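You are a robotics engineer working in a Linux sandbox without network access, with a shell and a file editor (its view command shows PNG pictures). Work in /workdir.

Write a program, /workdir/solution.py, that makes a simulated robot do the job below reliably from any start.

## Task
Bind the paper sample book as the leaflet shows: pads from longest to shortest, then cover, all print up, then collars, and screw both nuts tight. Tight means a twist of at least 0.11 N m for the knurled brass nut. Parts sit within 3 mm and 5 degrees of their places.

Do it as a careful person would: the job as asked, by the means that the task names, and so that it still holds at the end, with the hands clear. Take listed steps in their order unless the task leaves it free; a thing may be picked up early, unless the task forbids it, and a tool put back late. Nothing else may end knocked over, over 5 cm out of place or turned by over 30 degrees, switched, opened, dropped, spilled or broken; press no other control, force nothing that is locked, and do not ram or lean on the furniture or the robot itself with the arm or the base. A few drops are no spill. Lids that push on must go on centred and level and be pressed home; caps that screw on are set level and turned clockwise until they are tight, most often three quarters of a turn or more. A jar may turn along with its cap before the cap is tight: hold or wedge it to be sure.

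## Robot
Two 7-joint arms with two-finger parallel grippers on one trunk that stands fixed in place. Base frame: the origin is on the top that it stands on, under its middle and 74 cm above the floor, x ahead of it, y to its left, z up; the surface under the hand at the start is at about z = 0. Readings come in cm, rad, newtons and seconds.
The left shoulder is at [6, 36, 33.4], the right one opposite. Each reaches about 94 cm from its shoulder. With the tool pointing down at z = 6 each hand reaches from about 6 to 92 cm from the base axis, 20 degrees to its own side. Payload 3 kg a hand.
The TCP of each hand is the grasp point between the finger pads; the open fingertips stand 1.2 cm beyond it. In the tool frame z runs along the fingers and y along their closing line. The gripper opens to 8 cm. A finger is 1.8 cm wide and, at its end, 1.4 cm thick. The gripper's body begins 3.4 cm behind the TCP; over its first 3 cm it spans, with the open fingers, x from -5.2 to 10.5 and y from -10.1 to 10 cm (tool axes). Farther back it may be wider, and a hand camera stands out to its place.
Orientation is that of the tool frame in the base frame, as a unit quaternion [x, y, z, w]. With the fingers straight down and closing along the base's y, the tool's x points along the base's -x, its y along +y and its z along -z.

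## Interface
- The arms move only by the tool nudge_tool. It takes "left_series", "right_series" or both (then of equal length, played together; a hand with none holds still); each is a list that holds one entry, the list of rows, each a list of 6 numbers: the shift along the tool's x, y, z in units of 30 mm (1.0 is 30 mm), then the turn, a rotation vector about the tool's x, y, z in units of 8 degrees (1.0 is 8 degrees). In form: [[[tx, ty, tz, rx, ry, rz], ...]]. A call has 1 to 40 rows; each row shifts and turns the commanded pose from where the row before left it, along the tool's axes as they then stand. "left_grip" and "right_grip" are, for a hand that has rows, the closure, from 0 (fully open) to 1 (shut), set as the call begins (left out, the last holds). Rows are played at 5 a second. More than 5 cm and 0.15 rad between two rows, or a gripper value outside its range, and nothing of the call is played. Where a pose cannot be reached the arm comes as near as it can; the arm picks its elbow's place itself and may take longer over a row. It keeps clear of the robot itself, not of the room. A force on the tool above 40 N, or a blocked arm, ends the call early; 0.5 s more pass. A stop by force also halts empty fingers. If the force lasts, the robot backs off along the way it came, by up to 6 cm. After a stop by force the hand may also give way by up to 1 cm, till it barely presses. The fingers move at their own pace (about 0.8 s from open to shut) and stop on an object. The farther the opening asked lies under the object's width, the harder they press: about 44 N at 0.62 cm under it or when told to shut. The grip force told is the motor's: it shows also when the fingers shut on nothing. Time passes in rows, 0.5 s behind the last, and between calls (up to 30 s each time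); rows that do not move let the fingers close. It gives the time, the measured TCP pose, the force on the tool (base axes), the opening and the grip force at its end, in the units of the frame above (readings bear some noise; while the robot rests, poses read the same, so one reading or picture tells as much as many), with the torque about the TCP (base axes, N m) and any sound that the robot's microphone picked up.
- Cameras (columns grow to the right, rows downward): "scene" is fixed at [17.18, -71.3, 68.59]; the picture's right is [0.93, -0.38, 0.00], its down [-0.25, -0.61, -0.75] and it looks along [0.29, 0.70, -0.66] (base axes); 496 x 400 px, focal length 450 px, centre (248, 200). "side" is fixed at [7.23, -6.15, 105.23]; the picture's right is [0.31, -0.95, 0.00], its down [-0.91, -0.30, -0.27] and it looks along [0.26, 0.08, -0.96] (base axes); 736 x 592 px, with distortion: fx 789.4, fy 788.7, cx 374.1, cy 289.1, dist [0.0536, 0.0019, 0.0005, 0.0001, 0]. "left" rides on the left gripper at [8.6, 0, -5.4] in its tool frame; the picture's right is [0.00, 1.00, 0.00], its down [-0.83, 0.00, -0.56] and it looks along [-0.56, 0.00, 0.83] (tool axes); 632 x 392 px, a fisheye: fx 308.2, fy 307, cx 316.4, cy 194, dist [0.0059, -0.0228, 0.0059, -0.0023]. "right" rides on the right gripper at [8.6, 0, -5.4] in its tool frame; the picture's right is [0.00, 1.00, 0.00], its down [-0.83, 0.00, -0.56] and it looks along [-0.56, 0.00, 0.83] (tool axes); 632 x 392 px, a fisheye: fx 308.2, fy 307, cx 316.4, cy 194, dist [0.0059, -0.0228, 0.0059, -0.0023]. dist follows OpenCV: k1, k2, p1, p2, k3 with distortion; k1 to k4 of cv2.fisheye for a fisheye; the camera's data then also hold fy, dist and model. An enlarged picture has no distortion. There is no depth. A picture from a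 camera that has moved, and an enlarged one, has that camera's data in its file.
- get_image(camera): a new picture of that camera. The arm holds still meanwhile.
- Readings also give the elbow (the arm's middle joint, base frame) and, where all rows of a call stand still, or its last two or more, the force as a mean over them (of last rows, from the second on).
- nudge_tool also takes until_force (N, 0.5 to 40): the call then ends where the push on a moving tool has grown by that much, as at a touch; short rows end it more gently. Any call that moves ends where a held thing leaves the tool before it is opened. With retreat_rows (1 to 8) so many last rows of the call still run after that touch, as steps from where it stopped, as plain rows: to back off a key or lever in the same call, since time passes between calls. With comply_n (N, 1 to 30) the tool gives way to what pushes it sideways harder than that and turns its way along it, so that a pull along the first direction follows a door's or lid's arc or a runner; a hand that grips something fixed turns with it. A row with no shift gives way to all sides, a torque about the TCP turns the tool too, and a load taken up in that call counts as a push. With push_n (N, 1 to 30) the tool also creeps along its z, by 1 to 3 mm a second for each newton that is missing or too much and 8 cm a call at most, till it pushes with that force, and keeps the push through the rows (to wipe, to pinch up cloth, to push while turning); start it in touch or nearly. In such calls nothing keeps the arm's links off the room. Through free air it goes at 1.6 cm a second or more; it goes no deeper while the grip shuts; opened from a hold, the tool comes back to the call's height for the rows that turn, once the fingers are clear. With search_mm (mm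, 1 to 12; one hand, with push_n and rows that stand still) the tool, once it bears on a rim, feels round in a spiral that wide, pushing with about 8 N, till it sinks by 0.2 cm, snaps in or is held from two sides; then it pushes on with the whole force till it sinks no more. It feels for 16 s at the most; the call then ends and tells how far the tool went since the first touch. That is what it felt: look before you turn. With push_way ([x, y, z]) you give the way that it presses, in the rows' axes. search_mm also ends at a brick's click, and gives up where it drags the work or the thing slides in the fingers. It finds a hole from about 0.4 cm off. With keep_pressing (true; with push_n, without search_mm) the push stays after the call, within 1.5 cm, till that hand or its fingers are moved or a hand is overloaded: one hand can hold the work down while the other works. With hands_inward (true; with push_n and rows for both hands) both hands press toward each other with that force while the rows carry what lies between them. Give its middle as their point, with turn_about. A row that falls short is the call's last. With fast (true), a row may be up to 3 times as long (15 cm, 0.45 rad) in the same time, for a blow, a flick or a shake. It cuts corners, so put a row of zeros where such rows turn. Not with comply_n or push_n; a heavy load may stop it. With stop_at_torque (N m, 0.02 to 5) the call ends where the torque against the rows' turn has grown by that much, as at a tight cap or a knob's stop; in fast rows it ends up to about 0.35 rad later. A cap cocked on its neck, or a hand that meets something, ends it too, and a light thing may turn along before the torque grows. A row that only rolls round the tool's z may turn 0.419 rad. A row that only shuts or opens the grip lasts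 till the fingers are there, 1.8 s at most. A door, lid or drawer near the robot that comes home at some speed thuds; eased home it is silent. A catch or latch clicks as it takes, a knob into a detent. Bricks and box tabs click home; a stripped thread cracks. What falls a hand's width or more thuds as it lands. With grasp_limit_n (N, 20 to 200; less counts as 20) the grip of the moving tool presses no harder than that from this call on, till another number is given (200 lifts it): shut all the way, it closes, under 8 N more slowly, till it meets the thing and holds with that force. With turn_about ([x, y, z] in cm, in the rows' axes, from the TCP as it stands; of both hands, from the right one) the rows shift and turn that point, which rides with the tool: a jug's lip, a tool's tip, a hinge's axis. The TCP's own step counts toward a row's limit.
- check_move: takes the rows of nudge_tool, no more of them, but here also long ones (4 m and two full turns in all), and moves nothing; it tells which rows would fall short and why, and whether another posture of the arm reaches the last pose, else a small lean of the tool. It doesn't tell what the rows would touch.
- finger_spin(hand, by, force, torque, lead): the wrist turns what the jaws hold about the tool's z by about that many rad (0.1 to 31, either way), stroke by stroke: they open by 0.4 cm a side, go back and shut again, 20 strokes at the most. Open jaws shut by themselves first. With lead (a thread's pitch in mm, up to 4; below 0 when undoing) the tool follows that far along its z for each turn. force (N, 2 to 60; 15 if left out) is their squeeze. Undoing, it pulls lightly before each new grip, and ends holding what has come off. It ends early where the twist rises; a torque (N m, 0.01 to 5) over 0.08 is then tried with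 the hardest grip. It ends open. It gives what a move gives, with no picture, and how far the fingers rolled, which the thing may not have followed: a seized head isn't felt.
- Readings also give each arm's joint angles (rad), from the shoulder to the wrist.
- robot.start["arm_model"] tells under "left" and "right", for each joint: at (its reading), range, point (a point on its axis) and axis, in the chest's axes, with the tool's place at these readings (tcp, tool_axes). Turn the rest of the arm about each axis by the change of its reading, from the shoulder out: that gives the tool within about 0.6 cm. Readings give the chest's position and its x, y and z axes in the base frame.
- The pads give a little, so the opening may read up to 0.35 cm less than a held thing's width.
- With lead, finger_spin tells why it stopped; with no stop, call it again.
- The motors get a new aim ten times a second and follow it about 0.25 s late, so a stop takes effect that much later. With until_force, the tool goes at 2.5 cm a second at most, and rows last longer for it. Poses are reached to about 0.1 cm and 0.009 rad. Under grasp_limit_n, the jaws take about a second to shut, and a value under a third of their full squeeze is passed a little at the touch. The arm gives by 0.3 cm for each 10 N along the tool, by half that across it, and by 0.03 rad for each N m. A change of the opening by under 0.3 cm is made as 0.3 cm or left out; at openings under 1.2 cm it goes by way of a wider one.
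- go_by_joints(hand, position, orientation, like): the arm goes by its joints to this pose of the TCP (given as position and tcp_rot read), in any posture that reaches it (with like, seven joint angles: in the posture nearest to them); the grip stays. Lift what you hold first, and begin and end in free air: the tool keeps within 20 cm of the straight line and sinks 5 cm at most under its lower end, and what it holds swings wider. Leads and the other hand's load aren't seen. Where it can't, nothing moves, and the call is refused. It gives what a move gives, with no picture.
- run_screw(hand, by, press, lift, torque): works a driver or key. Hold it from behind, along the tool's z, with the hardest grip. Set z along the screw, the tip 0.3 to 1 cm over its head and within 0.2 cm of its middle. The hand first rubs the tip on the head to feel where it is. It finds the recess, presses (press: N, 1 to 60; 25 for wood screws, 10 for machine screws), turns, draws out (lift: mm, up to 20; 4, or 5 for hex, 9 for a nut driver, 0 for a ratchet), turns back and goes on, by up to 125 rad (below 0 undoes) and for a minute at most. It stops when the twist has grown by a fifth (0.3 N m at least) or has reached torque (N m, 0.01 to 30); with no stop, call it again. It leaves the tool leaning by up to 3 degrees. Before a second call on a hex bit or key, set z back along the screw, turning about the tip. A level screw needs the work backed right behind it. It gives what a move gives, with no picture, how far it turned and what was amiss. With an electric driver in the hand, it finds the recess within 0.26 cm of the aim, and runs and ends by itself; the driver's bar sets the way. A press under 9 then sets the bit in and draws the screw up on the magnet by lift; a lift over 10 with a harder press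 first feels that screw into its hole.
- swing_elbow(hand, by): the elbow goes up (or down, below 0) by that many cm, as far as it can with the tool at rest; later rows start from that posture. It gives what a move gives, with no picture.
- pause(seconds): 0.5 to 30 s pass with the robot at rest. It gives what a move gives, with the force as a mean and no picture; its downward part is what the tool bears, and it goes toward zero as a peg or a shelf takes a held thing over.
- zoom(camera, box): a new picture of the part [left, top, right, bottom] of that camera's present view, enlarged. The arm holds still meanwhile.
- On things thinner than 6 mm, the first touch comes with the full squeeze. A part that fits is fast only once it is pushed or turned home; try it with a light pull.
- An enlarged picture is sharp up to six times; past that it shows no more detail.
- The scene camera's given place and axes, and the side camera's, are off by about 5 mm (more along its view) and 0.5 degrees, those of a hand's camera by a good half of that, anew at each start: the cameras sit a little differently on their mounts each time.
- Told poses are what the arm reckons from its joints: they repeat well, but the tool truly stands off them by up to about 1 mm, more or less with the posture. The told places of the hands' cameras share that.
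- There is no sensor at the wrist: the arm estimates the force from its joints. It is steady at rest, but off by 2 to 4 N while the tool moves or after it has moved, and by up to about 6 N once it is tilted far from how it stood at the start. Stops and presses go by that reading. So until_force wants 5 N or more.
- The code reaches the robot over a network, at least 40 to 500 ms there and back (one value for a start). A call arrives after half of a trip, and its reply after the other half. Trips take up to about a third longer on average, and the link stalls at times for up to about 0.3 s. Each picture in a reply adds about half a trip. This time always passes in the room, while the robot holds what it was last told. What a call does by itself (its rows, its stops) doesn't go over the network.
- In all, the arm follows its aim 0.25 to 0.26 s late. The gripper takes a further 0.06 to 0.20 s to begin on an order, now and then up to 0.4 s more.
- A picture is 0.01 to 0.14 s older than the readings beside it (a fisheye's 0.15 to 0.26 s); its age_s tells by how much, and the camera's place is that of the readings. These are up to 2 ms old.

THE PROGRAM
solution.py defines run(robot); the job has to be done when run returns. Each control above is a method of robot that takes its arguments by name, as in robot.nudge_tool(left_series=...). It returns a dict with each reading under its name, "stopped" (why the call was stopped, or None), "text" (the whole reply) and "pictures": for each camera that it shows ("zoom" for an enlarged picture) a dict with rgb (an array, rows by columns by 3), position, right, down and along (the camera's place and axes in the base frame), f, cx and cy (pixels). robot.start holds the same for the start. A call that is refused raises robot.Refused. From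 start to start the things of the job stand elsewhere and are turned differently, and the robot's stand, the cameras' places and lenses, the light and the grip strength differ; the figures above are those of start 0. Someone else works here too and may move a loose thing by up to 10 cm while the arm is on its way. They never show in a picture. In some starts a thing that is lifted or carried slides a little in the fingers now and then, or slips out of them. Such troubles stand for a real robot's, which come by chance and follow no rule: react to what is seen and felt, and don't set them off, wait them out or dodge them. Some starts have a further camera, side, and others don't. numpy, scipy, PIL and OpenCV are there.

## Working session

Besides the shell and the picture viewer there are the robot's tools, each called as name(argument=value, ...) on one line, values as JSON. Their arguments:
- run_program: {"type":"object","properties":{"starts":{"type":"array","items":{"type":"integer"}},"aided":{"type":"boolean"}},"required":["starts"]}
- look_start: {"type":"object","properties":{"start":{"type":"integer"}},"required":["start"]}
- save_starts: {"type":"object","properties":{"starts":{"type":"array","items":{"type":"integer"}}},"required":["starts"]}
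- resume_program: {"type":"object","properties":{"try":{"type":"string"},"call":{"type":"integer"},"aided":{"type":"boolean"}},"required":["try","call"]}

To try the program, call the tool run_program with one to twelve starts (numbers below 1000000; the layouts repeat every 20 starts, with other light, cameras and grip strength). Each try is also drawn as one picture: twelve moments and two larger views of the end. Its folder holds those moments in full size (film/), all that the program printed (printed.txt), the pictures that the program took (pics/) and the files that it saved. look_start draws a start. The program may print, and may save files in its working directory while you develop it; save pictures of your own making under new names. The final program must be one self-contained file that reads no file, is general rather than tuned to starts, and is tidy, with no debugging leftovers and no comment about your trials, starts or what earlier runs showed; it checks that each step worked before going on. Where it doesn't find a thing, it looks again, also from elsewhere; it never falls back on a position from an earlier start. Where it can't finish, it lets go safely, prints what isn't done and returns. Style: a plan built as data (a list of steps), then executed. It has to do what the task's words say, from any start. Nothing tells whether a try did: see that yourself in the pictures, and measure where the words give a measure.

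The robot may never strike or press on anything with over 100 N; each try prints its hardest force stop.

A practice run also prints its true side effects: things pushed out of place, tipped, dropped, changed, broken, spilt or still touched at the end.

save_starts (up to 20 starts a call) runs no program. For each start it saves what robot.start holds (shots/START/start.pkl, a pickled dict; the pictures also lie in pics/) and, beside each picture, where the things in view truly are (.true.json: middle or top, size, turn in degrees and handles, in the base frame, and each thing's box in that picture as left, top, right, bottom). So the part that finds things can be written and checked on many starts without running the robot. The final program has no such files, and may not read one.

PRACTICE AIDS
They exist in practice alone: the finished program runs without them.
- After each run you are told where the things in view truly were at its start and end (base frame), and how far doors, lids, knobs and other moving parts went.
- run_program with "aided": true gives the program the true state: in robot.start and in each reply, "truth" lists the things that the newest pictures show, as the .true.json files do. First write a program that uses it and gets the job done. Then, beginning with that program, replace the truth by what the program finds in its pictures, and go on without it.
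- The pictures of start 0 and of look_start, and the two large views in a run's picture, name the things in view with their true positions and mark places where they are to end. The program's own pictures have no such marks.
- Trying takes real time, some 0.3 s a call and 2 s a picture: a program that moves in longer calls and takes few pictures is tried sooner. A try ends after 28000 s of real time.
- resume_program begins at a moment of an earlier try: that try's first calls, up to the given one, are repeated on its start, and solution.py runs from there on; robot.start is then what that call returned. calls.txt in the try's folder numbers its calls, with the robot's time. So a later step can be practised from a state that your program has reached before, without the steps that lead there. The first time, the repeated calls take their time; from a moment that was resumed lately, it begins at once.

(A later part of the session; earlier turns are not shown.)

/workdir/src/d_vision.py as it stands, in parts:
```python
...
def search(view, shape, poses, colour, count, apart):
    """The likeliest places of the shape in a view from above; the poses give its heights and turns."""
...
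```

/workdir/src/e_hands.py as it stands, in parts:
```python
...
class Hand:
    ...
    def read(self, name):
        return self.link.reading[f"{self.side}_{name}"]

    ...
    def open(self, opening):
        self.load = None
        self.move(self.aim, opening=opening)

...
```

```bash
cd /workdir && sed -n 200,232p runs/036_start60/log.txt | cut -c1-220; echo; sed -n 160,188p runs/036_start61/log.txt | cut -c1-220; echo; sed -n 120,143p runs/036_start67/log.txt | cut -c1-220
```

```text
  boards [('[36.72 30.32]', np.float64(-0.4)), ('[36.31 -26.32]', np.float64(-0.3)), ('[46.18 3.05]', np.float64(93.6))]
  #193 l settle<pick_up<add_sheet t274.5 r386 [49.24 -25.78 4.08] y-90 p10 o7.00/0 F[0 -0 -2] M[0.15 0.03 0.17]    
  #194 l settle<pick_up<add_sheet t275.4 r387 [49.30 -25.88 4.20] y-90 p10 o7.00/0 F[-0 -1 -2] M[0.24 0.01 0.08]    
  #195 l feel<pick_up<add_sheet t278.8 r389 [49.26 -25.85 2.55] y-90 p10 o7.00/0 F[-0 -2 -3] M[0.13 -0.04 0.07]    
  #196 l close<pick_up<add_sheet t280.4 r390 [49.27 -25.88 2.61] y-90 p10 o5.52/20 F[0 -1 -3] M[0.11 0.01 0.06]    
  #197 l pick_up<add_sheet t282.1 r392 [49.26 -25.83 6.08] y-90 p10 o5.52/20 F[0 -1 -3] M[0.11 0.07 -0.09]    
  #200 l travel<sight_posts<enter t286.0 r395 [29.50 3.62 9.38] y-90 p11 o5.48/19 F[0 -2 -4] M[0.18 -0.05 0.32]    [0.32 0.17 0.61 2.61 -0.38 0.57 -0.30]
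  fit060 check_load<sight_posts<enter s0.52 [29.46 3.05 8.55] y89.3 T0.8 0.3s vs orange paper [-0.04 -0.05 0.65] y-90 T6
  hold [-0.71 -0.03 0.71] mouth [-2.22 0.02 0.70]
  fit061 match_posts<locate_posts<sight_posts s0.90 [29.55 11.07 7.46] y89.5 T0.0 0.0s 
  #203 l enter<slide_on<add_sheet t287.6 r398 [29.44 6.00 9.41] y-90 p11 o5.48/19 F[-1 -1 -4] M[0.02 -0.13 0.08]    
  #204 l settle<enter<slide_on t288.5 r399 [29.44 5.98 8.99] y-90 p11 o5.48/19 F[1 -0 -3] M[-0.03 0.17 0.19]    
  #205 l settle<enter<slide_on t289.5 r399 [29.53 5.92 8.97] y-90 p11 o5.48/19 F[1 -1 -4] M[0.06 0.23 0.16]    
  #206 l settle<enter<slide_on t290.4 r400 [29.57 5.77 8.97] y-90 p11 o5.48/19 F[1 -1 -3] M[-0.01 0.15 0.17]    
  #207 l settle<enter<slide_on t291.4 r401 [29.56 5.78 8.97] y-90 p11 o5.48/19 F[1 -1 -3] M[0.00 0.15 0.17]    
  #208 l feel<enter<slide_on t295.4 r404 [29.57 5.81 7.68] y-90 p11 o5.48/19 F[-0 -1 -1] M[0.27 -0.07 -0.07]    
  fit062 check_load<enter<slide_on s0.66 [29.53 5.25 6.82] y89.7 T1.0 0.3s vs orange paper [-0.07 -0.05 0.62] y-90 T7
  hold [-0.72 -0.04 0.73] mouth [-0.02 -0.01 -0.84]
  #210 l pass_shoulder<slide_on<add_sheet t297.3 r409 [29.53 5.71 7.62] y-90 p11 o1.88/0 F[-0 -2 -3] M[0.28 -0.06 -0.04] STOP stopped in row 6 (left hand): the held thing left the tool; the commanded pose is now the    
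!! SETBACK the orange pad slipped out of the fingers
  #212 l clear_hands t299.5 r410 [29.50 5.73 13.96] y-90 p11 o0.00/15 F[-1 -1 -2] M[0.15 -0.11 0.04]    
  #214 l travel<survey<add_sheet t302.9 r412 [24.03 -0.08 30.03] y0 p-0 o1.52/0 F[-0 -2 -3] M[0.30 0.09 0.01]    [0.30 -0.56 0.77 2.56 0.44 1.05 0.76]
  #215 l keep_posture<survey<add_sheet t304.0 r412 [23.95 -0.02 29.96] y0 p0 o1.52/0 F[1 -0 -2] M[0.02 0.17 0.02]    [0.51 -0.48 0.58 2.57 0.30 1.00 0.87]
  fit063 match_posts<find_book<survey s0.64 [29.68 11.02 7.46] y89.6 T0.0 0.2s 
  survey064 7.9s m[29.5 1.9]90 p[36.6 30.3]-0 p[36.4 -26.6]-0 c[46.1 3.1]94 l[60.0 1.7]-90 book [29.55 11.07 7.46] 89.5
  fit065 match_sheet<find_sheet<add_sheet s0.42 [31.00 5.25 1.35] y88.9 T11.5 0.3s vs yellow paper [1.50 0.65 -1.45] y-91 T0
  fit066 match_sheet<find_sheet<add_sheet s0.41 [31.11 4.90 2.10] y-90.2 T32.5 0.3s vs yellow paper [1.61 0.30 -0.70] y-91 T0
  #221 l travel<stand_over<find_sheet t309.8 r421 [34.75 5.56 14.95] y-6 p-0 o1.52/0 F[-0 -2 -1] M[0.07 0.12 -0.01]    [0.30 -0.04 0.52 2.67 0.04 0.50 0.69]
  fit067 match_sheet<find_sheet<add_sheet s0.41 [29.58 5.20 1.65] y88.2 T27.6 0.5s vs yellow paper [0.08 0.60 -1.15] y-91 T0
  fit068 match_sheet<find_sheet<add_sheet s0.40 [29.59 5.15 1.56] y-91.8 T26.7 0.7s vs yellow paper [0.09 0.55 -1.24] y-91 T0
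!! SETBACK the orange pad is not to be seen lying print up
  #224 l travel<survey<add_sheet t312.5 r425 [24.06 0.02 30.04] y0 p0 o1.52/0 F[-0 -2 -3] M[0.22 -0.01 0.03]    [0.50 -0.48 0.59 2.57 0.31 1.01 0.86]
  fit069 match_posts<find_book<survey s0.64 [29.68 11.03 7.46] y89.7 T0.0 0.2s 

  #164 l settle<pick_up<add_sheet t269.4 r373 [49.14 29.73 4.57] y-90 p10 o7.02/0 F[1 -2 -0] M[0.20 0.14 -0.04]    
  #165 l feel<pick_up<add_sheet t272.9 r374 [49.12 29.73 2.99] y-90 p10 o7.02/0 F[-0 -0 2] M[0.09 0.09 0.03]    
  #166 l close<pick_up<add_sheet t274.5 r375 [49.13 29.73 2.99] y-90 p10 o5.49/29 F[-0 -0 1] M[0.08 0.08 0.03]    
  #167 l pick_up<add_sheet t276.2 r377 [49.18 29.71 6.44] y-90 p10 o5.49/29 F[1 0 -0] M[-0.04 0.18 -0.13]    
  #170 l travel<sight_posts<enter t281.7 r381 [29.39 2.55 9.73] y-90 p10 o5.47/28 F[-0 -1 0] M[-0.03 0.08 0.03]    [0.55 0.15 0.41 2.59 -0.30 0.58 -0.35]
  fit049 check_load<sight_posts<enter s0.93 [29.39 2.01 8.15] y90.2 T3.5 0.0s vs yellow paper [-0.01 0.01 -0.05] y-90 T3
  hold [-0.81 0.00 1.46] mouth [-2.24 0.07 0.79]
  fit050 match_posts<locate_posts<sight_posts s0.92 [29.43 10.76 7.53] y90.4 T0.0 0.0s 
  #173 l enter<slide_on<add_sheet t283.8 r384 [29.45 5.07 9.78] y-90 p7 o5.47/28 F[-1 -1 -2] M[0.07 -0.01 -0.18]    
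  #174 l settle<enter<slide_on t285.0 r385 [29.44 5.05 9.83] y-90 p7 o5.47/28 F[-0 -2 -0] M[0.06 0.05 -0.10]    
  #175 l settle<enter<slide_on t286.2 r386 [29.48 4.93 9.80] y-90 p7 o5.47/28 F[-0 -1 0] M[-0.03 0.07 -0.12]    
  #176 l settle<enter<slide_on t287.3 r387 [29.46 4.88 9.73] y-90 p7 o5.47/28 F[-1 -0 0] M[-0.02 0.06 -0.12]    
  #177 l feel<enter<slide_on t291.5 r390 [29.43 4.89 8.41] y-90 p7 o5.47/28 F[0 -1 -0] M[-0.15 0.01 -0.05]    
  fit051 check_load<enter<slide_on s0.84 [29.42 4.27 6.86] y90.3 T0.2 0.1s vs yellow paper [0.02 -0.03 -0.04] y-90 T0
  hold [-0.81 -0.00 1.46] mouth [0.00 0.04 -0.95]
  #179 l pass_shoulder<slide_on<add_sheet t294.9 r395 [29.47 4.97 8.21] y-90 p7 o4.34/0 F[-1 -0 -0] M[-0.02 0.02 -0.10] STOP stopped in row 12 (left hand): the held thing left the tool; the commanded pose is now the   
!! SETBACK the yellow pad slipped out of the fingers
  #181 l clear_hands t297.6 r396 [29.44 4.98 14.02] y-90 p7 o0.00/32 F[-1 -2 -1] M[0.19 0.10 -0.06]    
  #183 l travel<survey<add_sheet t301.5 r399 [24.02 0.01 30.01] y0 p-0 o1.50/0 F[0 0 -0] M[-0.11 0.09 -0.18]    [0.46 -0.49 0.62 2.57 0.33 1.01 0.85]
  fit052 match_posts<find_book<survey s0.65 [29.44 10.75 7.53] y90.4 T0.0 0.2s 
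  survey053 8.7s m[29.5 2.0]90 p[37.1 -27.9]1 p[36.1 29.0]1 c[44.0 2.1]90 l[60.2 0.9]-89 book [29.43 10.76 7.53] 90.4
  fit054 match_sheet<find_sheet<add_sheet s0.44 [30.81 4.14 1.79] y90.4 T10.4 0.5s vs green paper  [1.41 0.54 -0.41] y-90 T0
  fit055 match_sheet<find_sheet<add_sheet s0.46 [30.82 4.13 1.80] y-89.5 T10.8 0.6s vs green paper  [1.42 0.53 -0.40] y-90 T0
  #189 l travel<stand_over<find_sheet t311.4 r412 [34.58 5.13 14.89] y-3 p-0 o1.50/0 F[-0 0 1] M[-0.13 0.03 -0.04]    [0.24 -0.03 0.59 2.66 0.03 0.50 0.74]
  fit056 match_sheet<find_sheet<add_sheet s0.39 [31.11 6.47 1.92] y86.2 T12.6 0.4s vs green paper  [1.71 2.87 -0.28] y-90 T0
  fit057 match_sheet<find_sheet<add_sheet s0.35 [31.10 6.39 1.94] y-93.4 T11.8 0.3s vs green paper  [1.70 2.79 -0.26] y-90 T0
!! SETBACK the yellow pad is not to be seen lying print up
  #192 l travel<survey<add_sheet t314.9 r416 [23.90 -0.04 30.00] y-0 p0 o1.50/0 F[-1 -3 1] M[0.21 0.07 -0.29]    [0.46 -0.50 0.63 2.57 0.33 1.02 0.84]
  fit058 match_posts<find_book<survey s0.66 [29.41 10.73 7.53] y90.2 T0.0 0.2s 

  grasp 2.1s left green pad ('cost 0.42', '[0.70 0.00 0.63]', 'pitch -0', '[0.00 0.00 -1.00]', 7.0)
  #139 l travel<pick_up<add_sheet t215.4 r327 [23.51 -25.91 6.08] y-90 p0 o6.96/0 F[1 -1 0] M[0.33 0.17 0.00]    [0.64 0.86 0.72 1.78 -0.77 0.81 0.18]
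  fit037 refine<last_look<pick_up s0.85 [23.68 -26.49 1.82] y89.7 T0.2 0.0s vs green paper  [0.08 0.01 -0.08] y-90 T0
  refined green pad 0.83 [23.68 -26.48 1.90] y89.7 T0.0
  boards [('[36.75 30.13]', np.float64(-0.4)), ('[36.59 -26.44]', np.float64(-0.0)), ('[44.05 1.70]', np.float64(90.0))]
  #141 l settle<pick_up<add_sheet t217.1 r328 [23.61 -25.87 4.19] y-90 p0 o6.96/0 F[0 -3 -0] M[0.58 -0.06 0.10]    
  #142 l settle<pick_up<add_sheet t218.2 r329 [23.68 -25.76 4.20] y-90 p0 o6.96/0 F[0 -3 -1] M[0.56 -0.03 0.09]    
  #143 l feel<pick_up<add_sheet t221.7 r331 [23.68 -25.75 2.54] y-90 p0 o6.96/0 F[-0 -2 -0] M[0.32 -0.23 0.07]    
  #144 l close<pick_up<add_sheet t223.3 r332 [23.71 -25.76 2.58] y-90 p-0 o5.53/27 F[-0 -1 0] M[0.22 -0.14 0.07]    
  #145 l pick_up<add_sheet t225.1 r334 [23.73 -25.73 6.11] y-90 p-0 o5.53/27 F[-1 0 -1] M[0.19 0.03 -0.04]    
  #148 l travel<sight_posts<enter t229.2 r337 [36.24 4.34 9.29] y-90 p-0 o5.53/27 F[1 -2 -1] M[0.21 0.11 -0.06]    [-0.24 0.34 0.94 2.57 -0.65 0.46 -0.30]
  fit038 check_load<sight_posts<enter s0.80 [36.23 3.56 8.55] y89.3 T0.5 0.0s vs green paper  [0.03 -0.04 -0.15] y-90 T0
  hold [-0.78 -0.00 0.74] mouth [-0.05 -6.72 0.79]
  fit039 match_posts<locate_posts<sight_posts s0.76 [29.58 10.93 7.50] y89.7 T0.0 0.0s 
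  #151 l enter<slide_on<add_sheet t231.9 r341 [29.41 4.55 9.32] y-90 p-1 o0.00/0 F[1 -1 -0] M[0.30 -0.02 -0.12] STOP stopped in row 5 (left hand): the held thing left the tool; the commanded pose is now the    
!! SETBACK the green pad slipped out of the fingers
  #153 l clear_hands t234.1 r343 [29.44 4.48 14.05] y-90 p-1 o0.00/21 F[-0 -0 -2] M[0.22 0.03 -0.16]    
  #155 l travel<survey<add_sheet t237.8 r344 [24.00 0.03 30.03] y0 p0 o1.50/0 F[0 -1 -0] M[0.36 0.06 -0.15]    [-1.38 0.50 2.51 2.57 -0.34 1.02 1.38]
  #156 l keep_posture<survey<add_sheet t242.0 r347 [23.99 0.05 29.99] y0 p-0 o1.50/0 F[0 -1 -0] M[0.33 0.08 0.07]    [0.48 -0.49 0.60 2.57 0.32 1.01 0.85]
  fit040 match_posts<find_book<survey s0.37 [29.56 10.91 7.50] y97.6 T0.0 0.2s 
  fit041 match_posts<find_book<survey s0.37 [30.97 10.46 7.50] y87.7 T0.0 0.2s 
  fit042 match_posts<find_book<survey s0.40 [29.82 -5.91 7.50] y-94.0 T0.0 0.2s 
!! SETBACK the posts are not to be seen
  #162 l travel<survey<add_sheet t250.5 r359 [23.98 -0.04 29.98] y-0 p-0 o1.50/0 F[1 -1 -1] M[0.41 0.22 0.03]    [0.48 -0.49 0.60 2.57 0.32 1.01 0.85]
```

```bash
cd /workdir && cat mont.py; ls runs/036_start60 runs/036_start60/film; ls runs/036_start60/pics | tail -22; ls runs/036_start67/pics | tail -10;  ls runs/036_start61/pics | tail -8
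```

```text
import sys,cv2,numpy as np,os
def mont(files,out,cols=3,w=632,label=True):
    ims=[]
    for f in files:
        im=cv2.imread(f) if isinstance(f,str) else f
        im=cv2.resize(im,(w,int(round(im.shape[0]*w/im.shape[1]))),interpolation=cv2.INTER_AREA if im.shape[1]>w else cv2.INTER_CUBIC)
        if label and isinstance(f,str): cv2.putText(im,os.path.basename(f)[:-4],(4,16),0,0.5,(0,255,255),1)
        ims.append(im)
    rows=[]
    for i in range(0,len(ims),cols):
        r=ims[i:i+cols]; h=max(x.shape[0] for x in r)
        r=[np.pad(x,((0,h-x.shape[0]),(0,0),(0,0))) for x in r]
        r=np.hstack(r); rows.append(np.pad(r,((0,0),(0,w*cols-r.shape[1]),(0,0))))
    cv2.imwrite(out,np.vstack(rows))
if __name__=='__main__':
    out,cols,w=sys.argv[1],int(sys.argv[2]),int(sys.argv[3])
    mont(sys.argv[4:],out,cols,w)
runs/036_start60:
calls.txt
dbg
film
film.png
log.txt
pics
printed.txt
solution.py
state00.pkl
state01.pkl
state02.pkl
state03.pkl
state04.pkl
state05.pkl
state18.pkl

runs/036_start60/film:
00_0s.png
01_43s.png
02_63s.png
03_85s.png
04_109s.png
05_130s.png
06_159s.png
07_192s.png
08_232s.png
09_273s.png
10_319s.png
11_364s.png
277_zoom.json
277_zoom.png
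278_zoom.json
278_zoom.png
282_zoom.json
282_zoom.png
286_left.json
286_left.png
287_zoom.json
287_zoom.png
288_zoom.json
288_zoom.png
302_zoom.json
302_zoom.png
307_left.json
307_left.png
308_zoom.json
308_zoom.png
309_zoom.json
309_zoom.png
314_zoom.json
314_zoom.png
206_zoom.json
206_zoom.png
209_left.json
209_left.png
210_zoom.json
210_zoom.png
211_zoom.json
211_zoom.png
212_zoom.json
212_zoom.png
264_left.json
264_left.png
265_zoom.json
265_zoom.png
266_zoom.json
266_zoom.png
271_zoom.json
271_zoom.png
```

```bash
cd /workdir && python3 mont.py /tmp/m1.png 3 600 runs/036_start60/pics/{307_left,309_zoom,314_zoom}.png runs/036_start61/pics/{264_left,266_zoom,271_zoom}.png runs/036_start67/pics/{209_left,210_zoom}.png runs/036_start67/film/11*.png
```

```text
(no output)
```

View /tmp/m1.png

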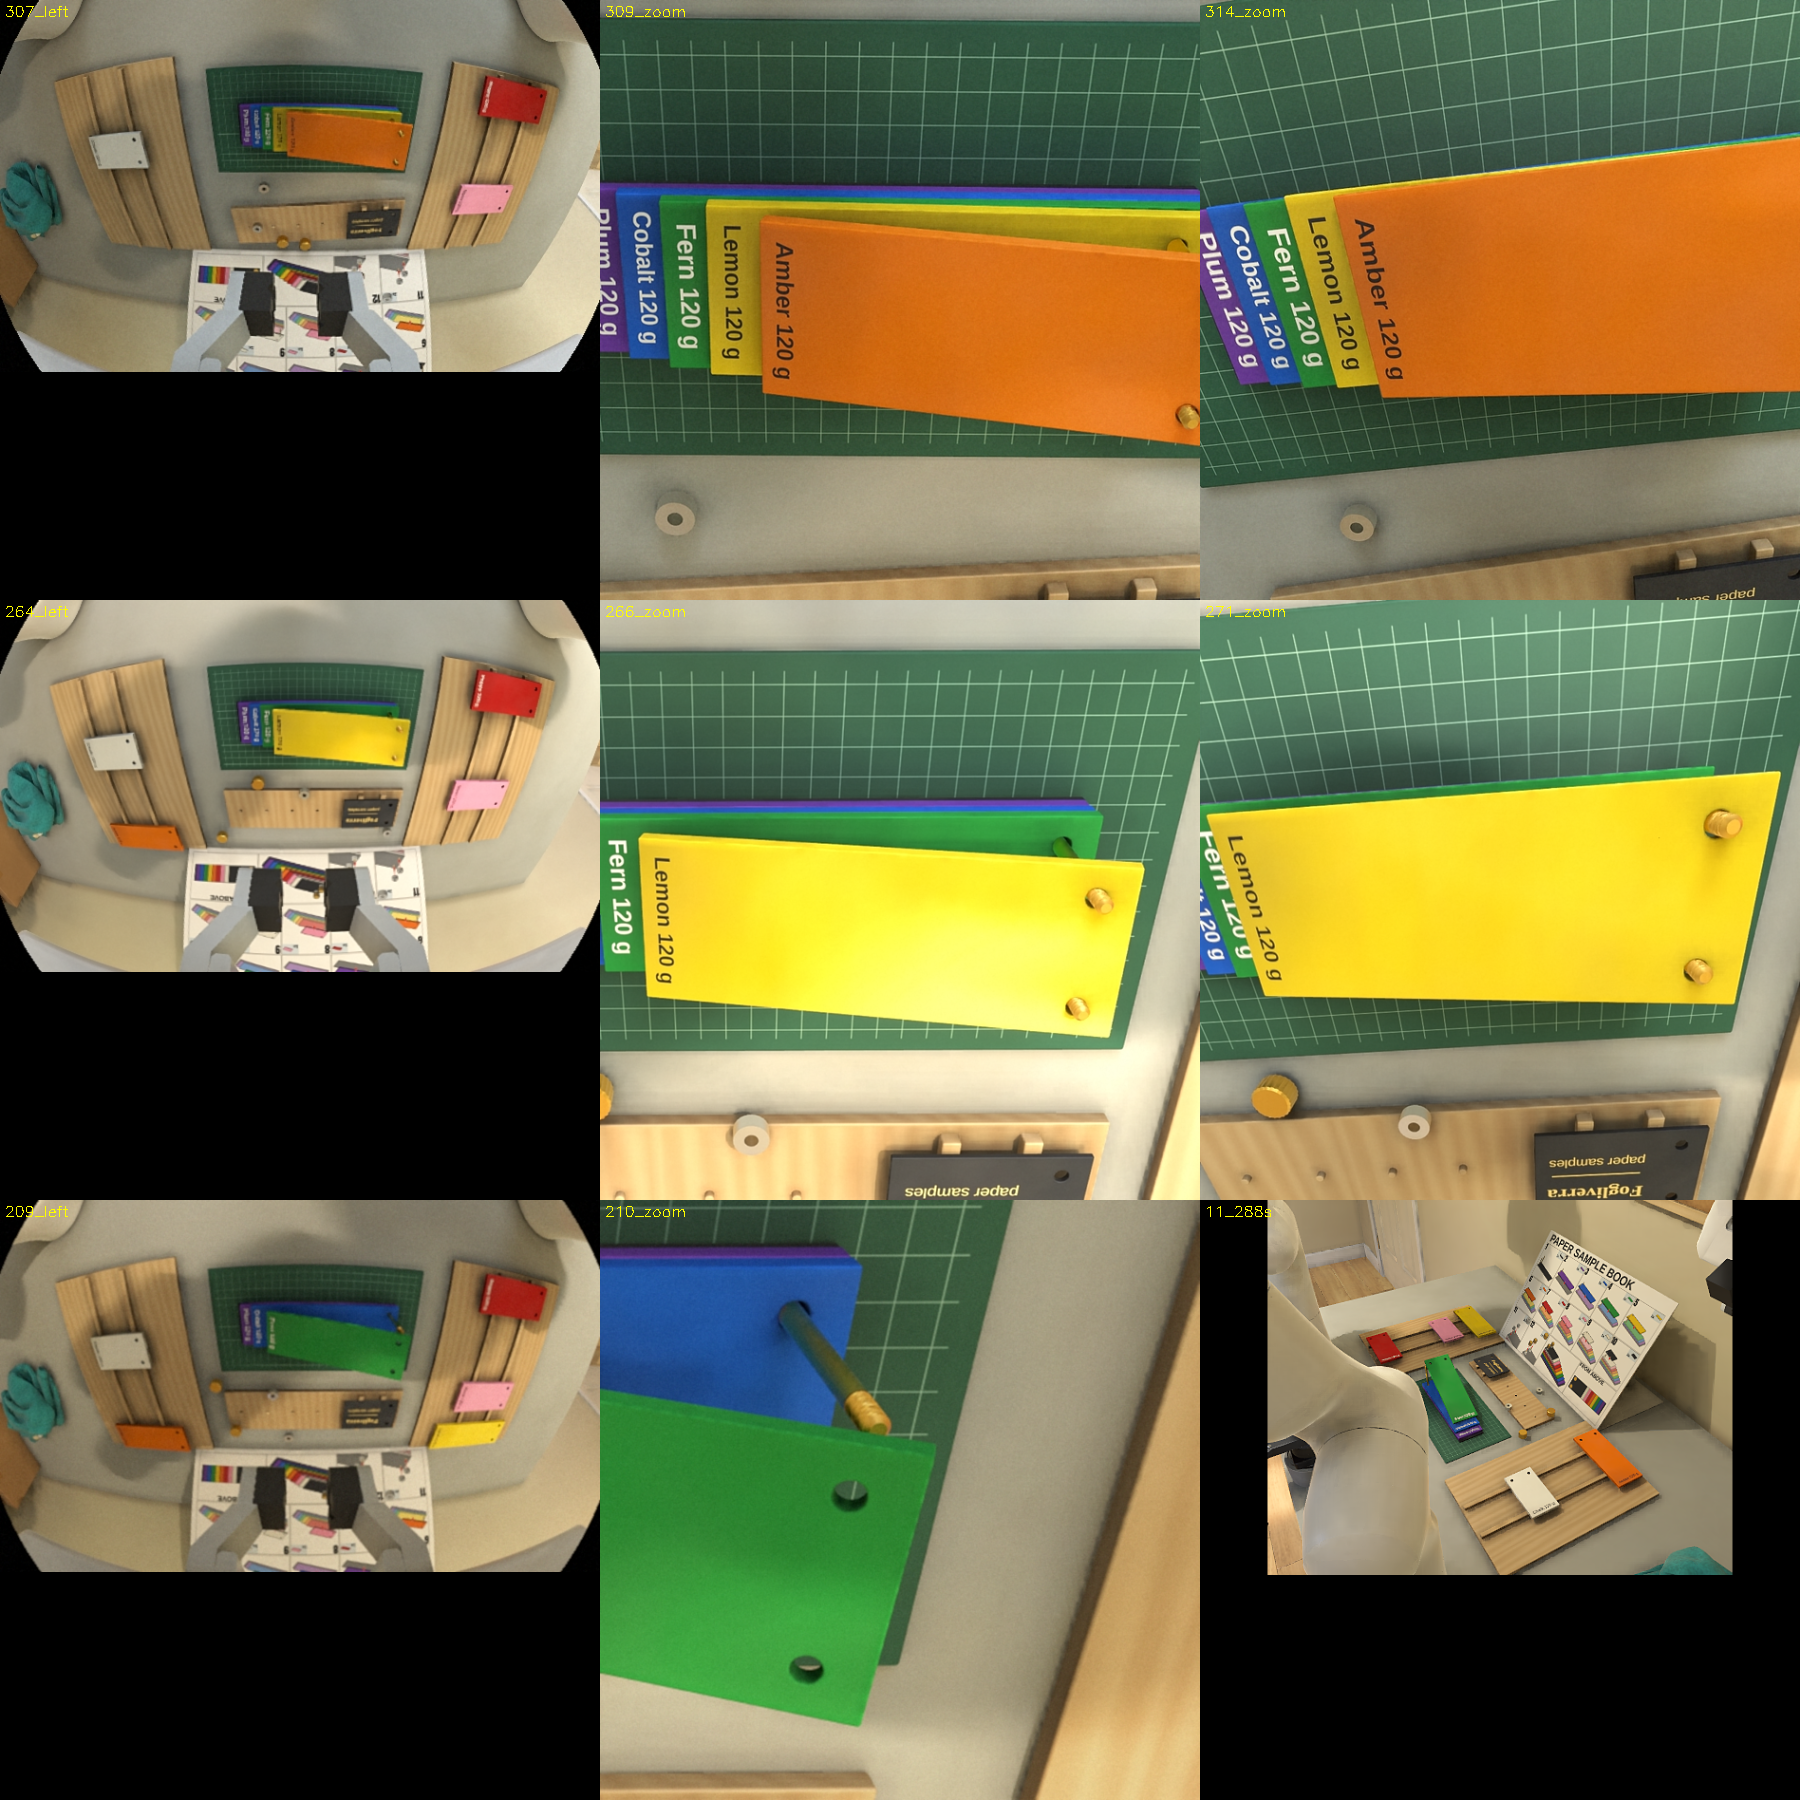

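```bash
cd /workdir && cat > t40.py <<'E'
import glob,re,sys
for f in sorted(glob.glob('runs/0[2-9][0-9]_*/log.txt')):
    if int(f[5:8])<int(sys.argv[1]): continue
    L=open(f).read().splitlines(); out=[]; picks=0; g=None; last=None
    for i,l in enumerate(L):
        m=re.match(r'\s+grasp \S+ (\w+) (.*?) \(.cost',l)
        if m: g=m.group(2)
        if ' close<pick_up' in l: picks+=1; last=None; force=re.search(r'o(\S+)/(\d+)',l).group(2); t0=float(re.search(r' t([\d.]+)',l).group(1))
        m=re.match(r'\s+hold \[(\S+) (\S+) (\S+)\]',l)
        if m:
            z=float(m.group(3)); fl=L[i-1]; mm=re.search(r's(\d\.\d+).*vs .*\[(\S+) (\S+) (\S+)\]',fl)
            zt=z+(float(mm.group(4)) if mm else 0)
            base={'collar':0.72,'nut':0.95}.get(g,0.7)
            ref=last if last is not None else base
            if abs(zt-ref)>0.33: out.append('%s slide %.2f->%.2f(fit %.2f s%s F%s)'%(g.split()[0],ref,zt,z,mm and mm.group(1),force))
            last=zt
        if 'slipped' in l: out.append('%s OUT in %s F%s dt%.0f'%(g.split()[0],L[i-1].split()[2][:24],force,float(re.search(r' t([\d.]+)',L[i-1]).group(1))-t0))
    print(f[5:-8],picks,'; '.join(out))
E
python3 t40.py 28
```

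```text
028_start0 0 
029_start0 0 
030_start0 0 
031_start0 0 
032_start41 0 
032_start42 0 
032_start43 0 
032_start44 0 
032_start45 0 
032_start46 0 
032_start50 0 
032_start52 0 
032_start54 0 
032_start57 0 
032_start58 0 
032_start59 0 
033_start41 15 purple slide 0.70->1.04(fit 1.03 s0.85 F30); cover slide 0.70->1.17(fit 1.25 s0.89 F32); collar OUT in travel<sight_posts<enter F31 dt3; nut OUT in pick_up<fetch<add_nut F31 dt2
033_start42 11 green OUT in pick_up<add_sheet F29 dt2; cover slide 0.70->1.04(fit 1.10 s0.87 F30)
033_start43 9 red slide 0.70->1.07(fit 1.14 s0.92 F31); cover slide 0.70->1.17(fit 1.21 s0.86 F32)
033_start44 4 green slide 0.70->1.61(fit 1.77 s0.97 F30)
033_start45 14 green slide 0.70->1.64(fit 1.73 s0.96 F30); collar slide 0.72->1.07(fit 1.04 s0.97 F31); nut slide 0.95->1.46(fit 1.41 s0.85 F26)
033_start46 14 red slide 0.70->4.33(fit 4.38 s0.88 F28); red slide 0.70->1.08(fit 1.10 s0.92 F28); collar slide 0.72->1.10(fit 1.07 s0.91 F28); collar slide 0.72->1.14(fit 1.05 s0.93 F30); nut slide 0.95->1.55(fit 1.48 s0.91 F30)
033_start50 13 purple slide 0.70->1.08(fit 1.11 s0.85 F31); green slide 0.70->1.27(fit 1.31 s0.91 F31); red slide 0.70->1.28(fit 1.33 s0.91 F32); cover OUT in pick_up<add_sheet F30 dt1; cover slide 0.70->1.46(fit 1.60 s0.85 F30); collar slide 0.72->1.14(fit 1.09 s0.90 F28); collar slide 0.72->1.05(fit 1.05 s0.94 F28)
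033_start52 13 red slide 0.70->1.10(fit 1.18 s0.93 F22); cover slide 0.70->1.19(fit 1.24 s0.86 F21); collar slide 0.72->1.12(fit 1.05 s0.92 F22)
033_start54 10 red slide 0.70->1.04(fit 1.14 s0.91 F29); collar slide 0.72->1.10(fit 1.05 s0.95 F30)
033_start57 9 
033_start58 5 
033_start59 16 green slide 0.70->2.72(fit 2.70 s0.96 F29); orange slide 0.70->1.12(fit 1.13 s0.79 F29); red slide 0.70->1.10(fit 1.10 s0.94 F29); cover slide 0.70->1.03(fit 1.08 s0.92 F29); collar slide 0.72->1.09(fit 1.09 s0.94 F28); collar slide 0.72->1.36(fit 1.30 s0.99 F28); collar slide 0.72->1.09(fit 1.03 s0.95 F29)
034_start42 14 purple slide 0.70->1.03(fit 1.05 s0.92 F31); red OUT in pick_up<add_sheet F29 dt2; cover OUT in travel<sight_posts<enter F30 dt4; collar slide 0.72->1.22(fit 1.14 s0.94 F32); collar slide 0.72->1.13(fit 1.13 s0.97 F30)
034_start43 15 red slide 0.70->1.06(fit 1.14 s0.92 F31); collar slide 0.72->1.32(fit 1.29 s0.87 F28)
034_start44 15 green slide 0.70->1.83(fit 1.90 s0.95 F30); collar slide 0.72->1.06(fit 1.04 s0.93 F33); collar slide 0.72->1.17(fit 1.14 s0.97 F31)
034_start50 18 purple slide 0.70->1.09(fit 1.15 s0.85 F31); blue slide 0.69->1.16(fit 1.19 s0.76 F32); yellow OUT in travel<sight_posts<enter F32 dt4; yellow slide 0.70->-1.92(fit -1.82 s0.96 F30); red slide 0.70->1.13(fit 1.16 s0.91 F31); cover slide 0.70->1.25(fit 1.31 s0.77 F30); collar slide 0.72->1.09(fit 1.07 s0.88 F28); collar slide 0.72->1.10(fit 1.05 s0.94 F30); nut slide 0.95->1.62(fit 1.49 s0.90 F28); nut OUT in travel<put_down<rearrang F28 dt4
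034_start52 0 
034_start54 0 
034_start57 6 purple slide 0.70->1.06(fit 1.13 s0.90 F30); red slide 0.70->1.05(fit 1.17 s0.93 F30)
034_start58 7 red slide 0.70->1.11(fit 1.11 s0.94 F28)
035_start42 14 purple slide 0.70->1.03(fit 1.01 s0.90 F31); red slide 0.70->1.10(fit 1.10 s0.92 F29); collar slide 0.72->1.12(fit 1.08 s0.98 F32)
035_start50 15 red slide 0.70->1.13(fit 1.16 s0.91 F31); collar slide 0.72->1.06(fit 1.02 s0.87 F29); collar slide 0.72->1.06(fit 1.05 s0.94 F31); nut slide 0.95->1.39(fit 1.35 s0.88 F28)
035_start52 15 red slide 0.70->1.11(fit 1.13 s0.93 F22); cover slide 0.70->1.12(fit 1.19 s0.88 F22); collar slide 0.72->1.05(fit 1.07 s0.93 F22); collar slide 0.72->1.09(fit 1.11 s0.93 F22)
035_start54 14 orange slide 0.70->1.14(fit 1.14 s0.88 F29); red slide 0.70->1.05(fit 1.10 s0.90 F29); collar slide 0.72->1.07(fit 1.05 s0.97 F30); nut slide 0.95->1.52(fit 1.54 s0.86 F30)
035_start57 14 red slide 0.70->1.13(fit 1.16 s0.92 F30); collar slide 0.72->1.33(fit 1.18 s0.95 F30)
035_start58 15 green slide 0.70->1.73(fit 1.61 s0.99 F28); collar slide 0.72->1.13(fit 1.08 s0.86 F28); collar slide 0.72->1.14(fit 1.11 s0.96 F28); nut slide 0.95->1.37(fit 1.38 s0.89 F28)
035_start63 14 orange slide 0.70->1.12(fit 1.13 s0.90 F29); red slide 0.70->1.08(fit 1.11 s0.93 F29); collar slide 0.72->1.11(fit 1.09 s0.88 F28); collar slide 0.72->1.12(fit 1.07 s0.94 F30)
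035_start64 12 green slide 0.70->1.65(fit 1.63 s0.99 F23); collar slide 0.72->1.08(fit 0.99 s0.90 F24)
036_start60 5 orange slide 0.70->1.36(fit 0.71 s0.52 F20); orange OUT in pass_shoulder<slide_on<a F20 dt17
036_start61 4 blue slide 0.70->1.21(fit 1.27 s0.93 F28); yellow slide 0.70->1.41(fit 1.46 s0.93 F29); yellow OUT in pass_shoulder<slide_on<a F29 dt20
036_start64 15 green slide 0.70->1.77(fit 1.89 s0.95 F23); collar slide 0.72->1.07(fit 1.06 s0.86 F23)
036_start65 14 green slide 0.70->1.71(fit 1.74 s0.96 F34); yellow slide 0.70->1.31(fit 1.35 s0.92 F35); collar slide 0.72->1.12(fit 1.07 s0.96 F35); collar slide 0.72->1.07(fit 1.06 s0.95 F35); nut slide 0.95->1.50(fit 1.42 s0.91 F35)
036_start66 15 purple slide 0.70->0.29(fit 0.35 s0.90 F26); yellow OUT in travel<sight_posts<enter F26 dt4; red slide 0.70->4.33(fit 4.43 s0.90 F27); collar slide 0.72->1.08(fit 1.06 s0.95 F26); collar slide 0.72->1.11(fit 1.18 s0.92 F27)
036_start67 3 purple slide 0.70->1.28(fit 1.36 s0.87 F27); green OUT in enter<slide_on<add_sheet F27 dt9
036_start68 14 green slide 0.70->1.16(fit 1.22 s0.93 F32); red slide 0.70->1.14(fit 1.18 s0.92 F30); pink OUT in travel<sight_posts<enter F32 dt4; pink slide 0.70->1.04(fit 1.08 s0.79 F30); collar slide 0.72->1.10(fit 1.05 s0.97 F27); collar slide 0.72->1.21(fit 1.16 s0.96 F27); nut slide 0.95->1.54(fit 1.51 s0.92 F29)
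036_start69 13 purple slide 0.70->1.03(fit 1.09 s0.86 F25); red slide 0.70->1.06(fit 1.15 s0.89 F25); cover slide 0.70->1.12(fit 1.12 s0.73 F25); collar slide 0.72->1.08(fit 1.04 s0.89 F25)
```

```bash
cd /workdir && cat > t40.py <<'E'
import glob,re,sys,numpy as np
for f in sorted(glob.glob('runs/0[2-9][0-9]_*/log.txt')):
    if int(f[5:8])<int(sys.argv[1]): continue
    L=open(f).read().splitlines(); out=[]; picks=0; g=None; last=None
    for i,l in enumerate(L):
        m=re.match(r"\s+grasp \S+ (\w+) (.*?) \('cost \S+', '\[(.*?)\]', 'pitch \S+', '\[(.*?)\]'",l)
        if m: g=m.group(2); p=np.array(m.group(3).split(),float); zt=np.array(m.group(4).split(),float); planned=p[2]; up=zt
        if ' close<pick_up' in l: picks+=1; last=planned; force=re.search(r'o(\S+)/(\d+)',l).group(2); t0=float(re.search(r' t([\d.]+)',l).group(1))
        m=re.match(r'\s+hold \[(.*?)\]',l)
        if m:
            h=np.array(m.group(1).split(),float); z=-h@up; fl=L[i-1]; mm=re.search(r's(\d\.\d+).*vs .*\[(\S+) (\S+) (\S+)\]',fl)
            zt=z+(float(mm.group(4)) if mm else 0)
            if abs(zt-last)>0.22: out.append('%s %.2f->%.2f(fit %.2f s%s %s)'%(g.split()[0],last,zt,z,mm and mm.group(1),fl.split()[1][11:20]))
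            last=zt
        if 'slipped' in l: out.append('%s OUT in %s dt%.0f'%(g.split()[0],L[i-1].split()[2][:12],float(re.search(r' t([\d.]+)',L[i-1]).group(1))-t0))
    print(f[5:-8],picks,'; '.join(out))
E
python3 t40.py 33
```

```text
Traceback (most recent call last):
  File "/workdir/t40.py", line 8, in <module>
    if ' close<pick_up' in l: picks+=1; last=planned; force=re.search(r'o(\S+)/(\d+)',l).group(2); t0=float(re.search(r' t([\d.]+)',l).group(1))
                                             ^^^^^^^
NameError: name 'planned' is not defined
```

```bash
cd /workdir && grep -h "  grasp" runs/033_start41/log.txt | head -2; grep -h "  grasp" runs/036_start60/log.txt | head -3; python3 t40.py 35; python3 t40.py 34 2>&1 | head -8
```

```text
  grasp 0.5s left purple pad ('cost 0.43', '[-0.45 0.00 0.91]', 'pitch 30', 7.0)
  grasp 0.8s left blue pad ('cost 0.56', '[0.39 0.00 0.86]', 'pitch 20', 6.3)
  grasp 0.3s left purple pad ('cost 0.43', '[-0.45 0.00 0.91]', 'pitch 30', '[0.50 0.00 -0.87]', 7.0)
  grasp 0.7s left blue pad ('cost 0.21', '[0.39 0.00 0.86]', 'pitch 20', '[0.34 0.00 -0.94]', 7.0)
  grasp 0.7s left green pad ('cost 0.17', '[0.54 0.00 0.77]', 'pitch 10', '[0.17 0.00 -0.98]', 7.0)
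035_start42 14 
035_start50 15 
035_start52 15 
035_start54 14 
035_start57 14 
035_start58 15 green 0.86->0.42(fit 0.30 s0.99 rearrange)
035_start63 14 
035_start64 12 green 0.86->0.35(fit 0.33 s0.99 rearrange)
036_start60 5 orange 0.77->1.47(fit 0.82 s0.52 sight_pos); orange OUT in pass_shoulde dt17
036_start61 4 blue 0.86->1.40(fit 1.46 s0.93 sight_pos); yellow 1.02->1.52(fit 1.57 s0.93 sight_pos); yellow OUT in pass_shoulde dt20
036_start64 15 
036_start65 14 yellow 0.77->1.43(fit 1.47 s0.92 sight_pos); white 0.58->0.81(fit 0.69 s0.78 pass_shou)
036_start66 15 purple 0.86->0.53(fit 0.59 s0.90 sight_pos); yellow OUT in travel<sight dt4; red 0.86->1.19(fit 1.22 s0.95 sight_pos)
036_start67 3 purple 0.91->1.25(fit 1.33 s0.87 sight_pos); green OUT in enter<slide_ dt9
036_start68 14 green 0.77->1.26(fit 1.32 s0.93 sight_pos); pink OUT in travel<sight dt4
036_start69 13 
034_start42 14 red OUT in pick_up<add_ dt2; cover OUT in travel<sight dt4
034_start43 15 
034_start44 15 
034_start50 18 blue 0.86->1.36(fit 1.39 s0.76 enter<sli); yellow OUT in travel<sight dt4; nut OUT in travel<put_d dt4
034_start52 0 
034_start54 0 
034_start57 6 
034_start58 7 
```

```bash
cd /workdir && grep -n -E "STEP 1[2-8]|SETBACK|NUTS|PROBE|GAP|STOP" runs/036_start66/log.txt | tail -62 | cut -c1-200 | sed 's/np.float64//g'
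```

```text
164:  #171 l travel<sight_posts<enter t322.2 r416 [47.78 33.73 9.86] y-89 p10 o3.15/0 F[2 3 0] M[-0.35 0.16 0.18] STOP stopped in row 4 (left hand): the held thing left the tool; the commanded pose is
165:!! SETBACK the yellow pad slipped out of the fingers
506:== STEP 12 put on the first nut calls 489 clock 831 real 961
538:  #528 l feel<enter<add_nut t885.6 r1003 [27.88 16.13 8.69] y38 p0 o1.68/28 F[0 2 0] M[-0.14 0.09 0.02] STOP stopped in row 12 (left hand): the force on the tool changed by as much as was asked; t
539:  #529 l feel<enter<add_nut t887.2 r1010 [27.92 16.18 8.68] y38 p-0 o1.68/27 F[1 1 0] M[-0.06 -0.01 0.06] STOP stopped in row 2 (left hand): the force on the tool changed by as much as was asked; 
545:== STEP 13 put on the second nut calls 533 clock 892 real 1021
569:  #564 l feel<enter<add_nut t931.5 r1055 [31.62 16.25 8.57] y38 p-0 o1.73/27 F[-3 2 0] M[-0.11 -0.34 0.15] STOP stopped in row 12 (left hand): the force on the tool changed by as much as was asked
570:  #565 l feel<enter<add_nut t933.1 r1061 [31.62 16.25 8.57] y38 p-0 o1.73/27 F[-2 3 -0] M[-0.14 -0.30 0.20] STOP stopped in row 2 (left hand): the force on the tool changed by as much as was asked
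576:== STEP 14 run the first nut down calls 569 clock 937 real 1071
590:  GAP 0 0.42 [('[29.60 7.50 3.90]', -91.0), ('[27.90 16.30 7.80]', -145.0), ('[31.50 16.30 7.80]', 59.0)]
595:  NUTS reach [('[29.6 3.9]', -91.0), ('[27.9 7.8]', -145.0), ('[31.5 7.8]', 59.0)]
648:  GAP 0 -0.07 [('[29.30 7.50 3.90]', -93.0), ('[27.90 16.30 7.30]', -175.0), ('[31.50 16.20 7.80]', 57.0)]
649:== STEP 15 run the second nut down calls 650 clock 1105 real 1495
655:  GAP 1 0.42 [('[29.30 7.50 3.90]', -93.0), ('[27.90 16.30 7.30]', -175.0), ('[31.50 16.20 7.80]', 57.0)]
660:  NUTS reach [('[29.3 3.9]', -93.0), ('[27.9 7.3]', -175.0), ('[31.5 7.8]', 57.0)]
713:  GAP 1 -0.05 [('[29.30 7.40 3.90]', -95.0), ('[28.20 16.30 7.30]', -176.0), ('[31.80 16.00 7.30]', 12.0)]
714:== STEP 16 tighten the first nut calls 719 clock 1254 real 2030
721:  NUTS reach [('[29.6 3.9]', -92.0), ('[28.1 7.3]', -174.0), ('[31.7 7.3]', 14.0)]
734:  NUTS stroke [('[29.6 3.9]', -92.0), ('[28.1 7.3]', 95.0), ('[31.7 7.3]', 15.0)]
739:== STEP 17 tighten the second nut calls 742 clock 1292 real 2249
746:  NUTS reach [('[29.6 3.9]', -92.0), ('[28.1 7.3]', 79.0), ('[31.7 7.3]', 15.0)]
759:  NUTS stroke [('[29.6 3.9]', -92.0), ('[28.1 7.3]', 79.0), ('[31.7 7.2]', -85.0)]
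764:== STEP 18 take the hands away calls 765 clock 1330 real 2486
775:  NUTS reach [('[29.6 3.9]', -92.0), ('[28.1 7.3]', 79.0), ('[31.7 7.2]', -106.0)]
776:  PROBE 0
819:  NUTS after14 [('[29.6 3.9]', -92.0), ('[28.1 7.2]', 47.0), ('[31.7 7.2]', -106.0)]
823:  NUTS extra [('[29.6 3.9]', -92.0), ('[28.1 7.2]', 36.0), ('[31.7 7.2]', -106.0)]
826:  NUTS extra [('[29.6 3.9]', -92.0), ('[28.1 7.2]', 35.0), ('[31.7 7.2]', -106.0)]
835:  NUTS reach [('[29.6 3.9]', -92.0), ('[28.1 7.2]', 35.0), ('[31.7 7.2]', -106.0)]
836:  PROBE 1
879:  NUTS after14 [('[29.6 3.9]', -92.0), ('[28.1 7.2]', 35.0), ('[31.7 7.2]', -128.0)]
883:  NUTS extra [('[29.6 3.9]', -92.0), ('[28.2 7.2]', 35.0), ('[31.8 7.2]', -136.0)]
886:  NUTS extra [('[29.6 3.9]', -92.0), ('[28.2 7.2]', 35.0), ('[31.8 7.2]', -139.0)]
901:!! SETBACK the right hand has no clear way
914:!! SETBACK the right hand has no clear way
927:!! SETBACK the right hand has no clear way
940:!! SETBACK the right hand has no clear way
953:!! SETBACK the right hand has no clear way
966:!! SETBACK the right hand has no clear way
967:== STEP 18 take the hands away calls 947 clock 1530 real 3387
974:  NUTS reach [('[29.6 3.9]', -92.0), ('[28.1 7.2]', 35.0), ('[31.7 7.2]', -139.0)]
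975:  PROBE 0
1018:  NUTS after14 [('[20.8 3.9]', -160.0), ('[28.4 7.2]', -33.0), ('[29.6 7.2]', 154.0)]
1022:  NUTS extra [('[19.8 3.9]', 146.0), ('[28.1 7.2]', -87.0), ('[26.1 7.2]', 100.0)]
1025:  NUTS extra [('[19.8 3.9]', 146.0), ('[28.1 7.2]', -88.0), ('[26.0 7.2]', 99.0)]
1032:!! SETBACK the posts are not where they were
1046:!! SETBACK the right hand has no clear way
1061:!! SETBACK the right hand has no clear way
1076:!! SETBACK the right hand has no clear way
1091:!! SETBACK the right hand has no clear way
1106:!! SETBACK the right hand has no clear way
1121:!! SETBACK the right hand has no clear way
```

```bash
cd /workdir && sed -n '578,586p;760,766p;886,903p' runs/036_start66/log.txt | cut -c1-250 | sed 's/np.float64//g'
```

```text
  fit162 match_posts<find_book<survey s0.73 [30.03 16.49 7.48] y88.5 T0.0 0.3s 
  survey163 4.5s m[29.6 7.2]89 p[36.1 34.6]1 p[36.7 -22.6]0 c[44.2 7.1]89 l[60.2 5.9]-90 book [29.74 16.19 7.48] 88.5
  #576 l travel<stand_over<steady_book t946.8 r1077 [31.68 16.15 11.47] y-2 p0 o1.52/0 F[1 2 1] M[-0.29 -0.01 0.07]    [0.24 -0.16 0.48 2.96 0.24 0.34 0.46]
  #578 r travel<steady_book<run_nut_down t952.7 r1080 [29.23 -1.41 7.03] y89 p-25 o8.00/0 F[-1 1 1] M[-0.24 -0.27 0.22]    [0.83 0.25 0.24 2.56 1.91 0.15 -2.38]
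  fit164 match_posts<locate_posts<steady_book s0.88 [29.74 16.22 7.48] y88.5 T0.0 0.1s 
  #580 r settle<steady_book<run_nut_down t955.0 r1082 [29.21 -1.36 4.52] y89 p-25 o8.00/0 F[0 2 2] M[-0.38 -0.04 0.32]    
  #581 r feel<steady_book<run_nut_down t960.2 r1084 [29.24 -1.37 2.05] y89 p-25 o8.00/0 F[-1 1 2] M[-0.16 -0.20 0.34]    
  #583 l travel<hover_over_nut<gap_under_nut t963.5 r1086 [27.94 16.35 11.58] y-51 p-0 o2.33/0 F[-0 1 -1] M[0.09 0.00 -0.01]    [0.23 -0.27 0.66 3.04 0.49 0.36 -0.49]
  fit165 match_posts<locate_posts<gap_under_nut s0.83 [29.71 16.20 7.48] y88.6 T0.0 0.1s 
  #762 l roll<tighten_nut t1325.3 r2465 [31.76 16.07 8.14] y-35 p0 o1.68/26 F[0 4 -0] M[-0.32 -0.04 0.02]    
  #763 l open<tighten_nut t1327.2 r2479 [31.75 16.08 8.13] y-35 p0 o2.27/0 F[-0 4 -0] M[-0.34 -0.10 -0.01]    
  #764 r open<tighten_nut t1328.5 r2485 [29.21 -1.38 2.01] y88 p-25 o7.97/0 F[-1 2 1] M[-0.25 -0.18 0.25]    
  #765 l leave_nut<tighten_nut t1330.0 r2486 [31.76 16.08 11.71] y-35 p-0 o2.27/0 F[-0 3 -2] M[-0.20 -0.07 0.28]    
== STEP 18 take the hands away calls 765 clock 1330 real 2486
  #767 l travel<hover_over_nut t1334.0 r2489 [28.09 16.24 11.69] y47 p-0 o2.27/0 F[1 4 -2] M[-0.27 0.11 0.14]    [-0.13 -0.40 1.13 2.99 0.86 0.48 0.98]
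  #768 r close t1336.7 r2498 [29.20 -1.38 2.01] y88 p-25 o5.58/16 F[-0 3 1] M[-0.36 -0.24 0.11]    
  NUTS extra [('[29.6 3.9]', -92.0), ('[28.2 7.2]', 35.0), ('[31.8 7.2]', -139.0)]
  #862 r open t1482.8 r3350 [29.25 -1.37 2.00] y89 p-25 o7.97/0 F[-0 2 -1] M[-0.26 -0.13 0.10]    
  #863 l leave_nut t1484.4 r3351 [31.70 16.11 11.72] y47 p-0 o2.33/0 F[-0 3 -1] M[-0.21 0.03 0.11]    
  #865 l clear_hands<withdraw t1486.3 r3352 [31.75 16.07 14.07] y47 p-0 o2.33/0 F[-1 3 1] M[-0.26 -0.13 -0.17]    
  #867 r clear_hands<withdraw t1491.5 r3355 [29.24 -1.39 14.04] y89 p-25 o7.97/0 F[0 1 -2] M[-0.04 -0.13 0.15]    
  chk-no reaches<travel<park short: row 1, 2 (row 1: joint 5, 6 at its end (1 is at the shoulder); short by 11.0 cm a
  chk-no reaches<travel<park short: row 2, 3, 4 (row 2: joint 5, 6 at its end (1 is at the shoulder); short by 12.1 c
  chk-no reaches<travel<park short: row 2, 3, 4 (row 2: joint 5, 6 at its end (1 is at the shoulder); short by 17.0 c
  chk-no reaches<travel<park short: row 2, 3, 4 (row 2: joint 5, 6 at its end (1 is at the shoulder); short by 18.9 c
  chk-no reaches<travel<park short: row 2, 3, 4 (row 2: joint 5, 6 at its end (1 is at the shoulder); short by 12.9 c
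  chk-no reaches<travel<park short: row 1, 2, 3, 4 (row 1: joint 5, 6, 7 at its end (1 is at the shoulder); short by 
  chk-no reaches<travel<park short: row 1, 2, 3, 4 (row 1: joint 5, 6 at its end (1 is at the shoulder); short by 5.7
  chk-no reaches<travel<park short: row 3, 4 (row 3: joint 5, 6 at its end (1 is at the shoulder); short by 1.0 cm an
  chk-no reaches<travel<park short: row 3, 4 (row 3: joint 5, 6 at its end (1 is at the shoulder); short by 15.7 cm a
  chk-no reaches<travel<park short: row 1, 2, 3, 4 (row 1: joint 5, 6 at its end (1 is at the shoulder); short by 5.7
!! SETBACK the right hand has no clear way
  #879 r clear_hands t1497.6 r3360 [29.23 -1.39 14.02] y89 p-25 o7.97/0 F[0 1 -2] M[-0.05 -0.13 0.16]    
  #881 r clear_hands<withdraw t1499.1 r3360 [29.23 -1.39 14.02] y89 p-25 o7.97/0 F[-0 1 -2] M[-0.06 -0.15 0.14]    
```

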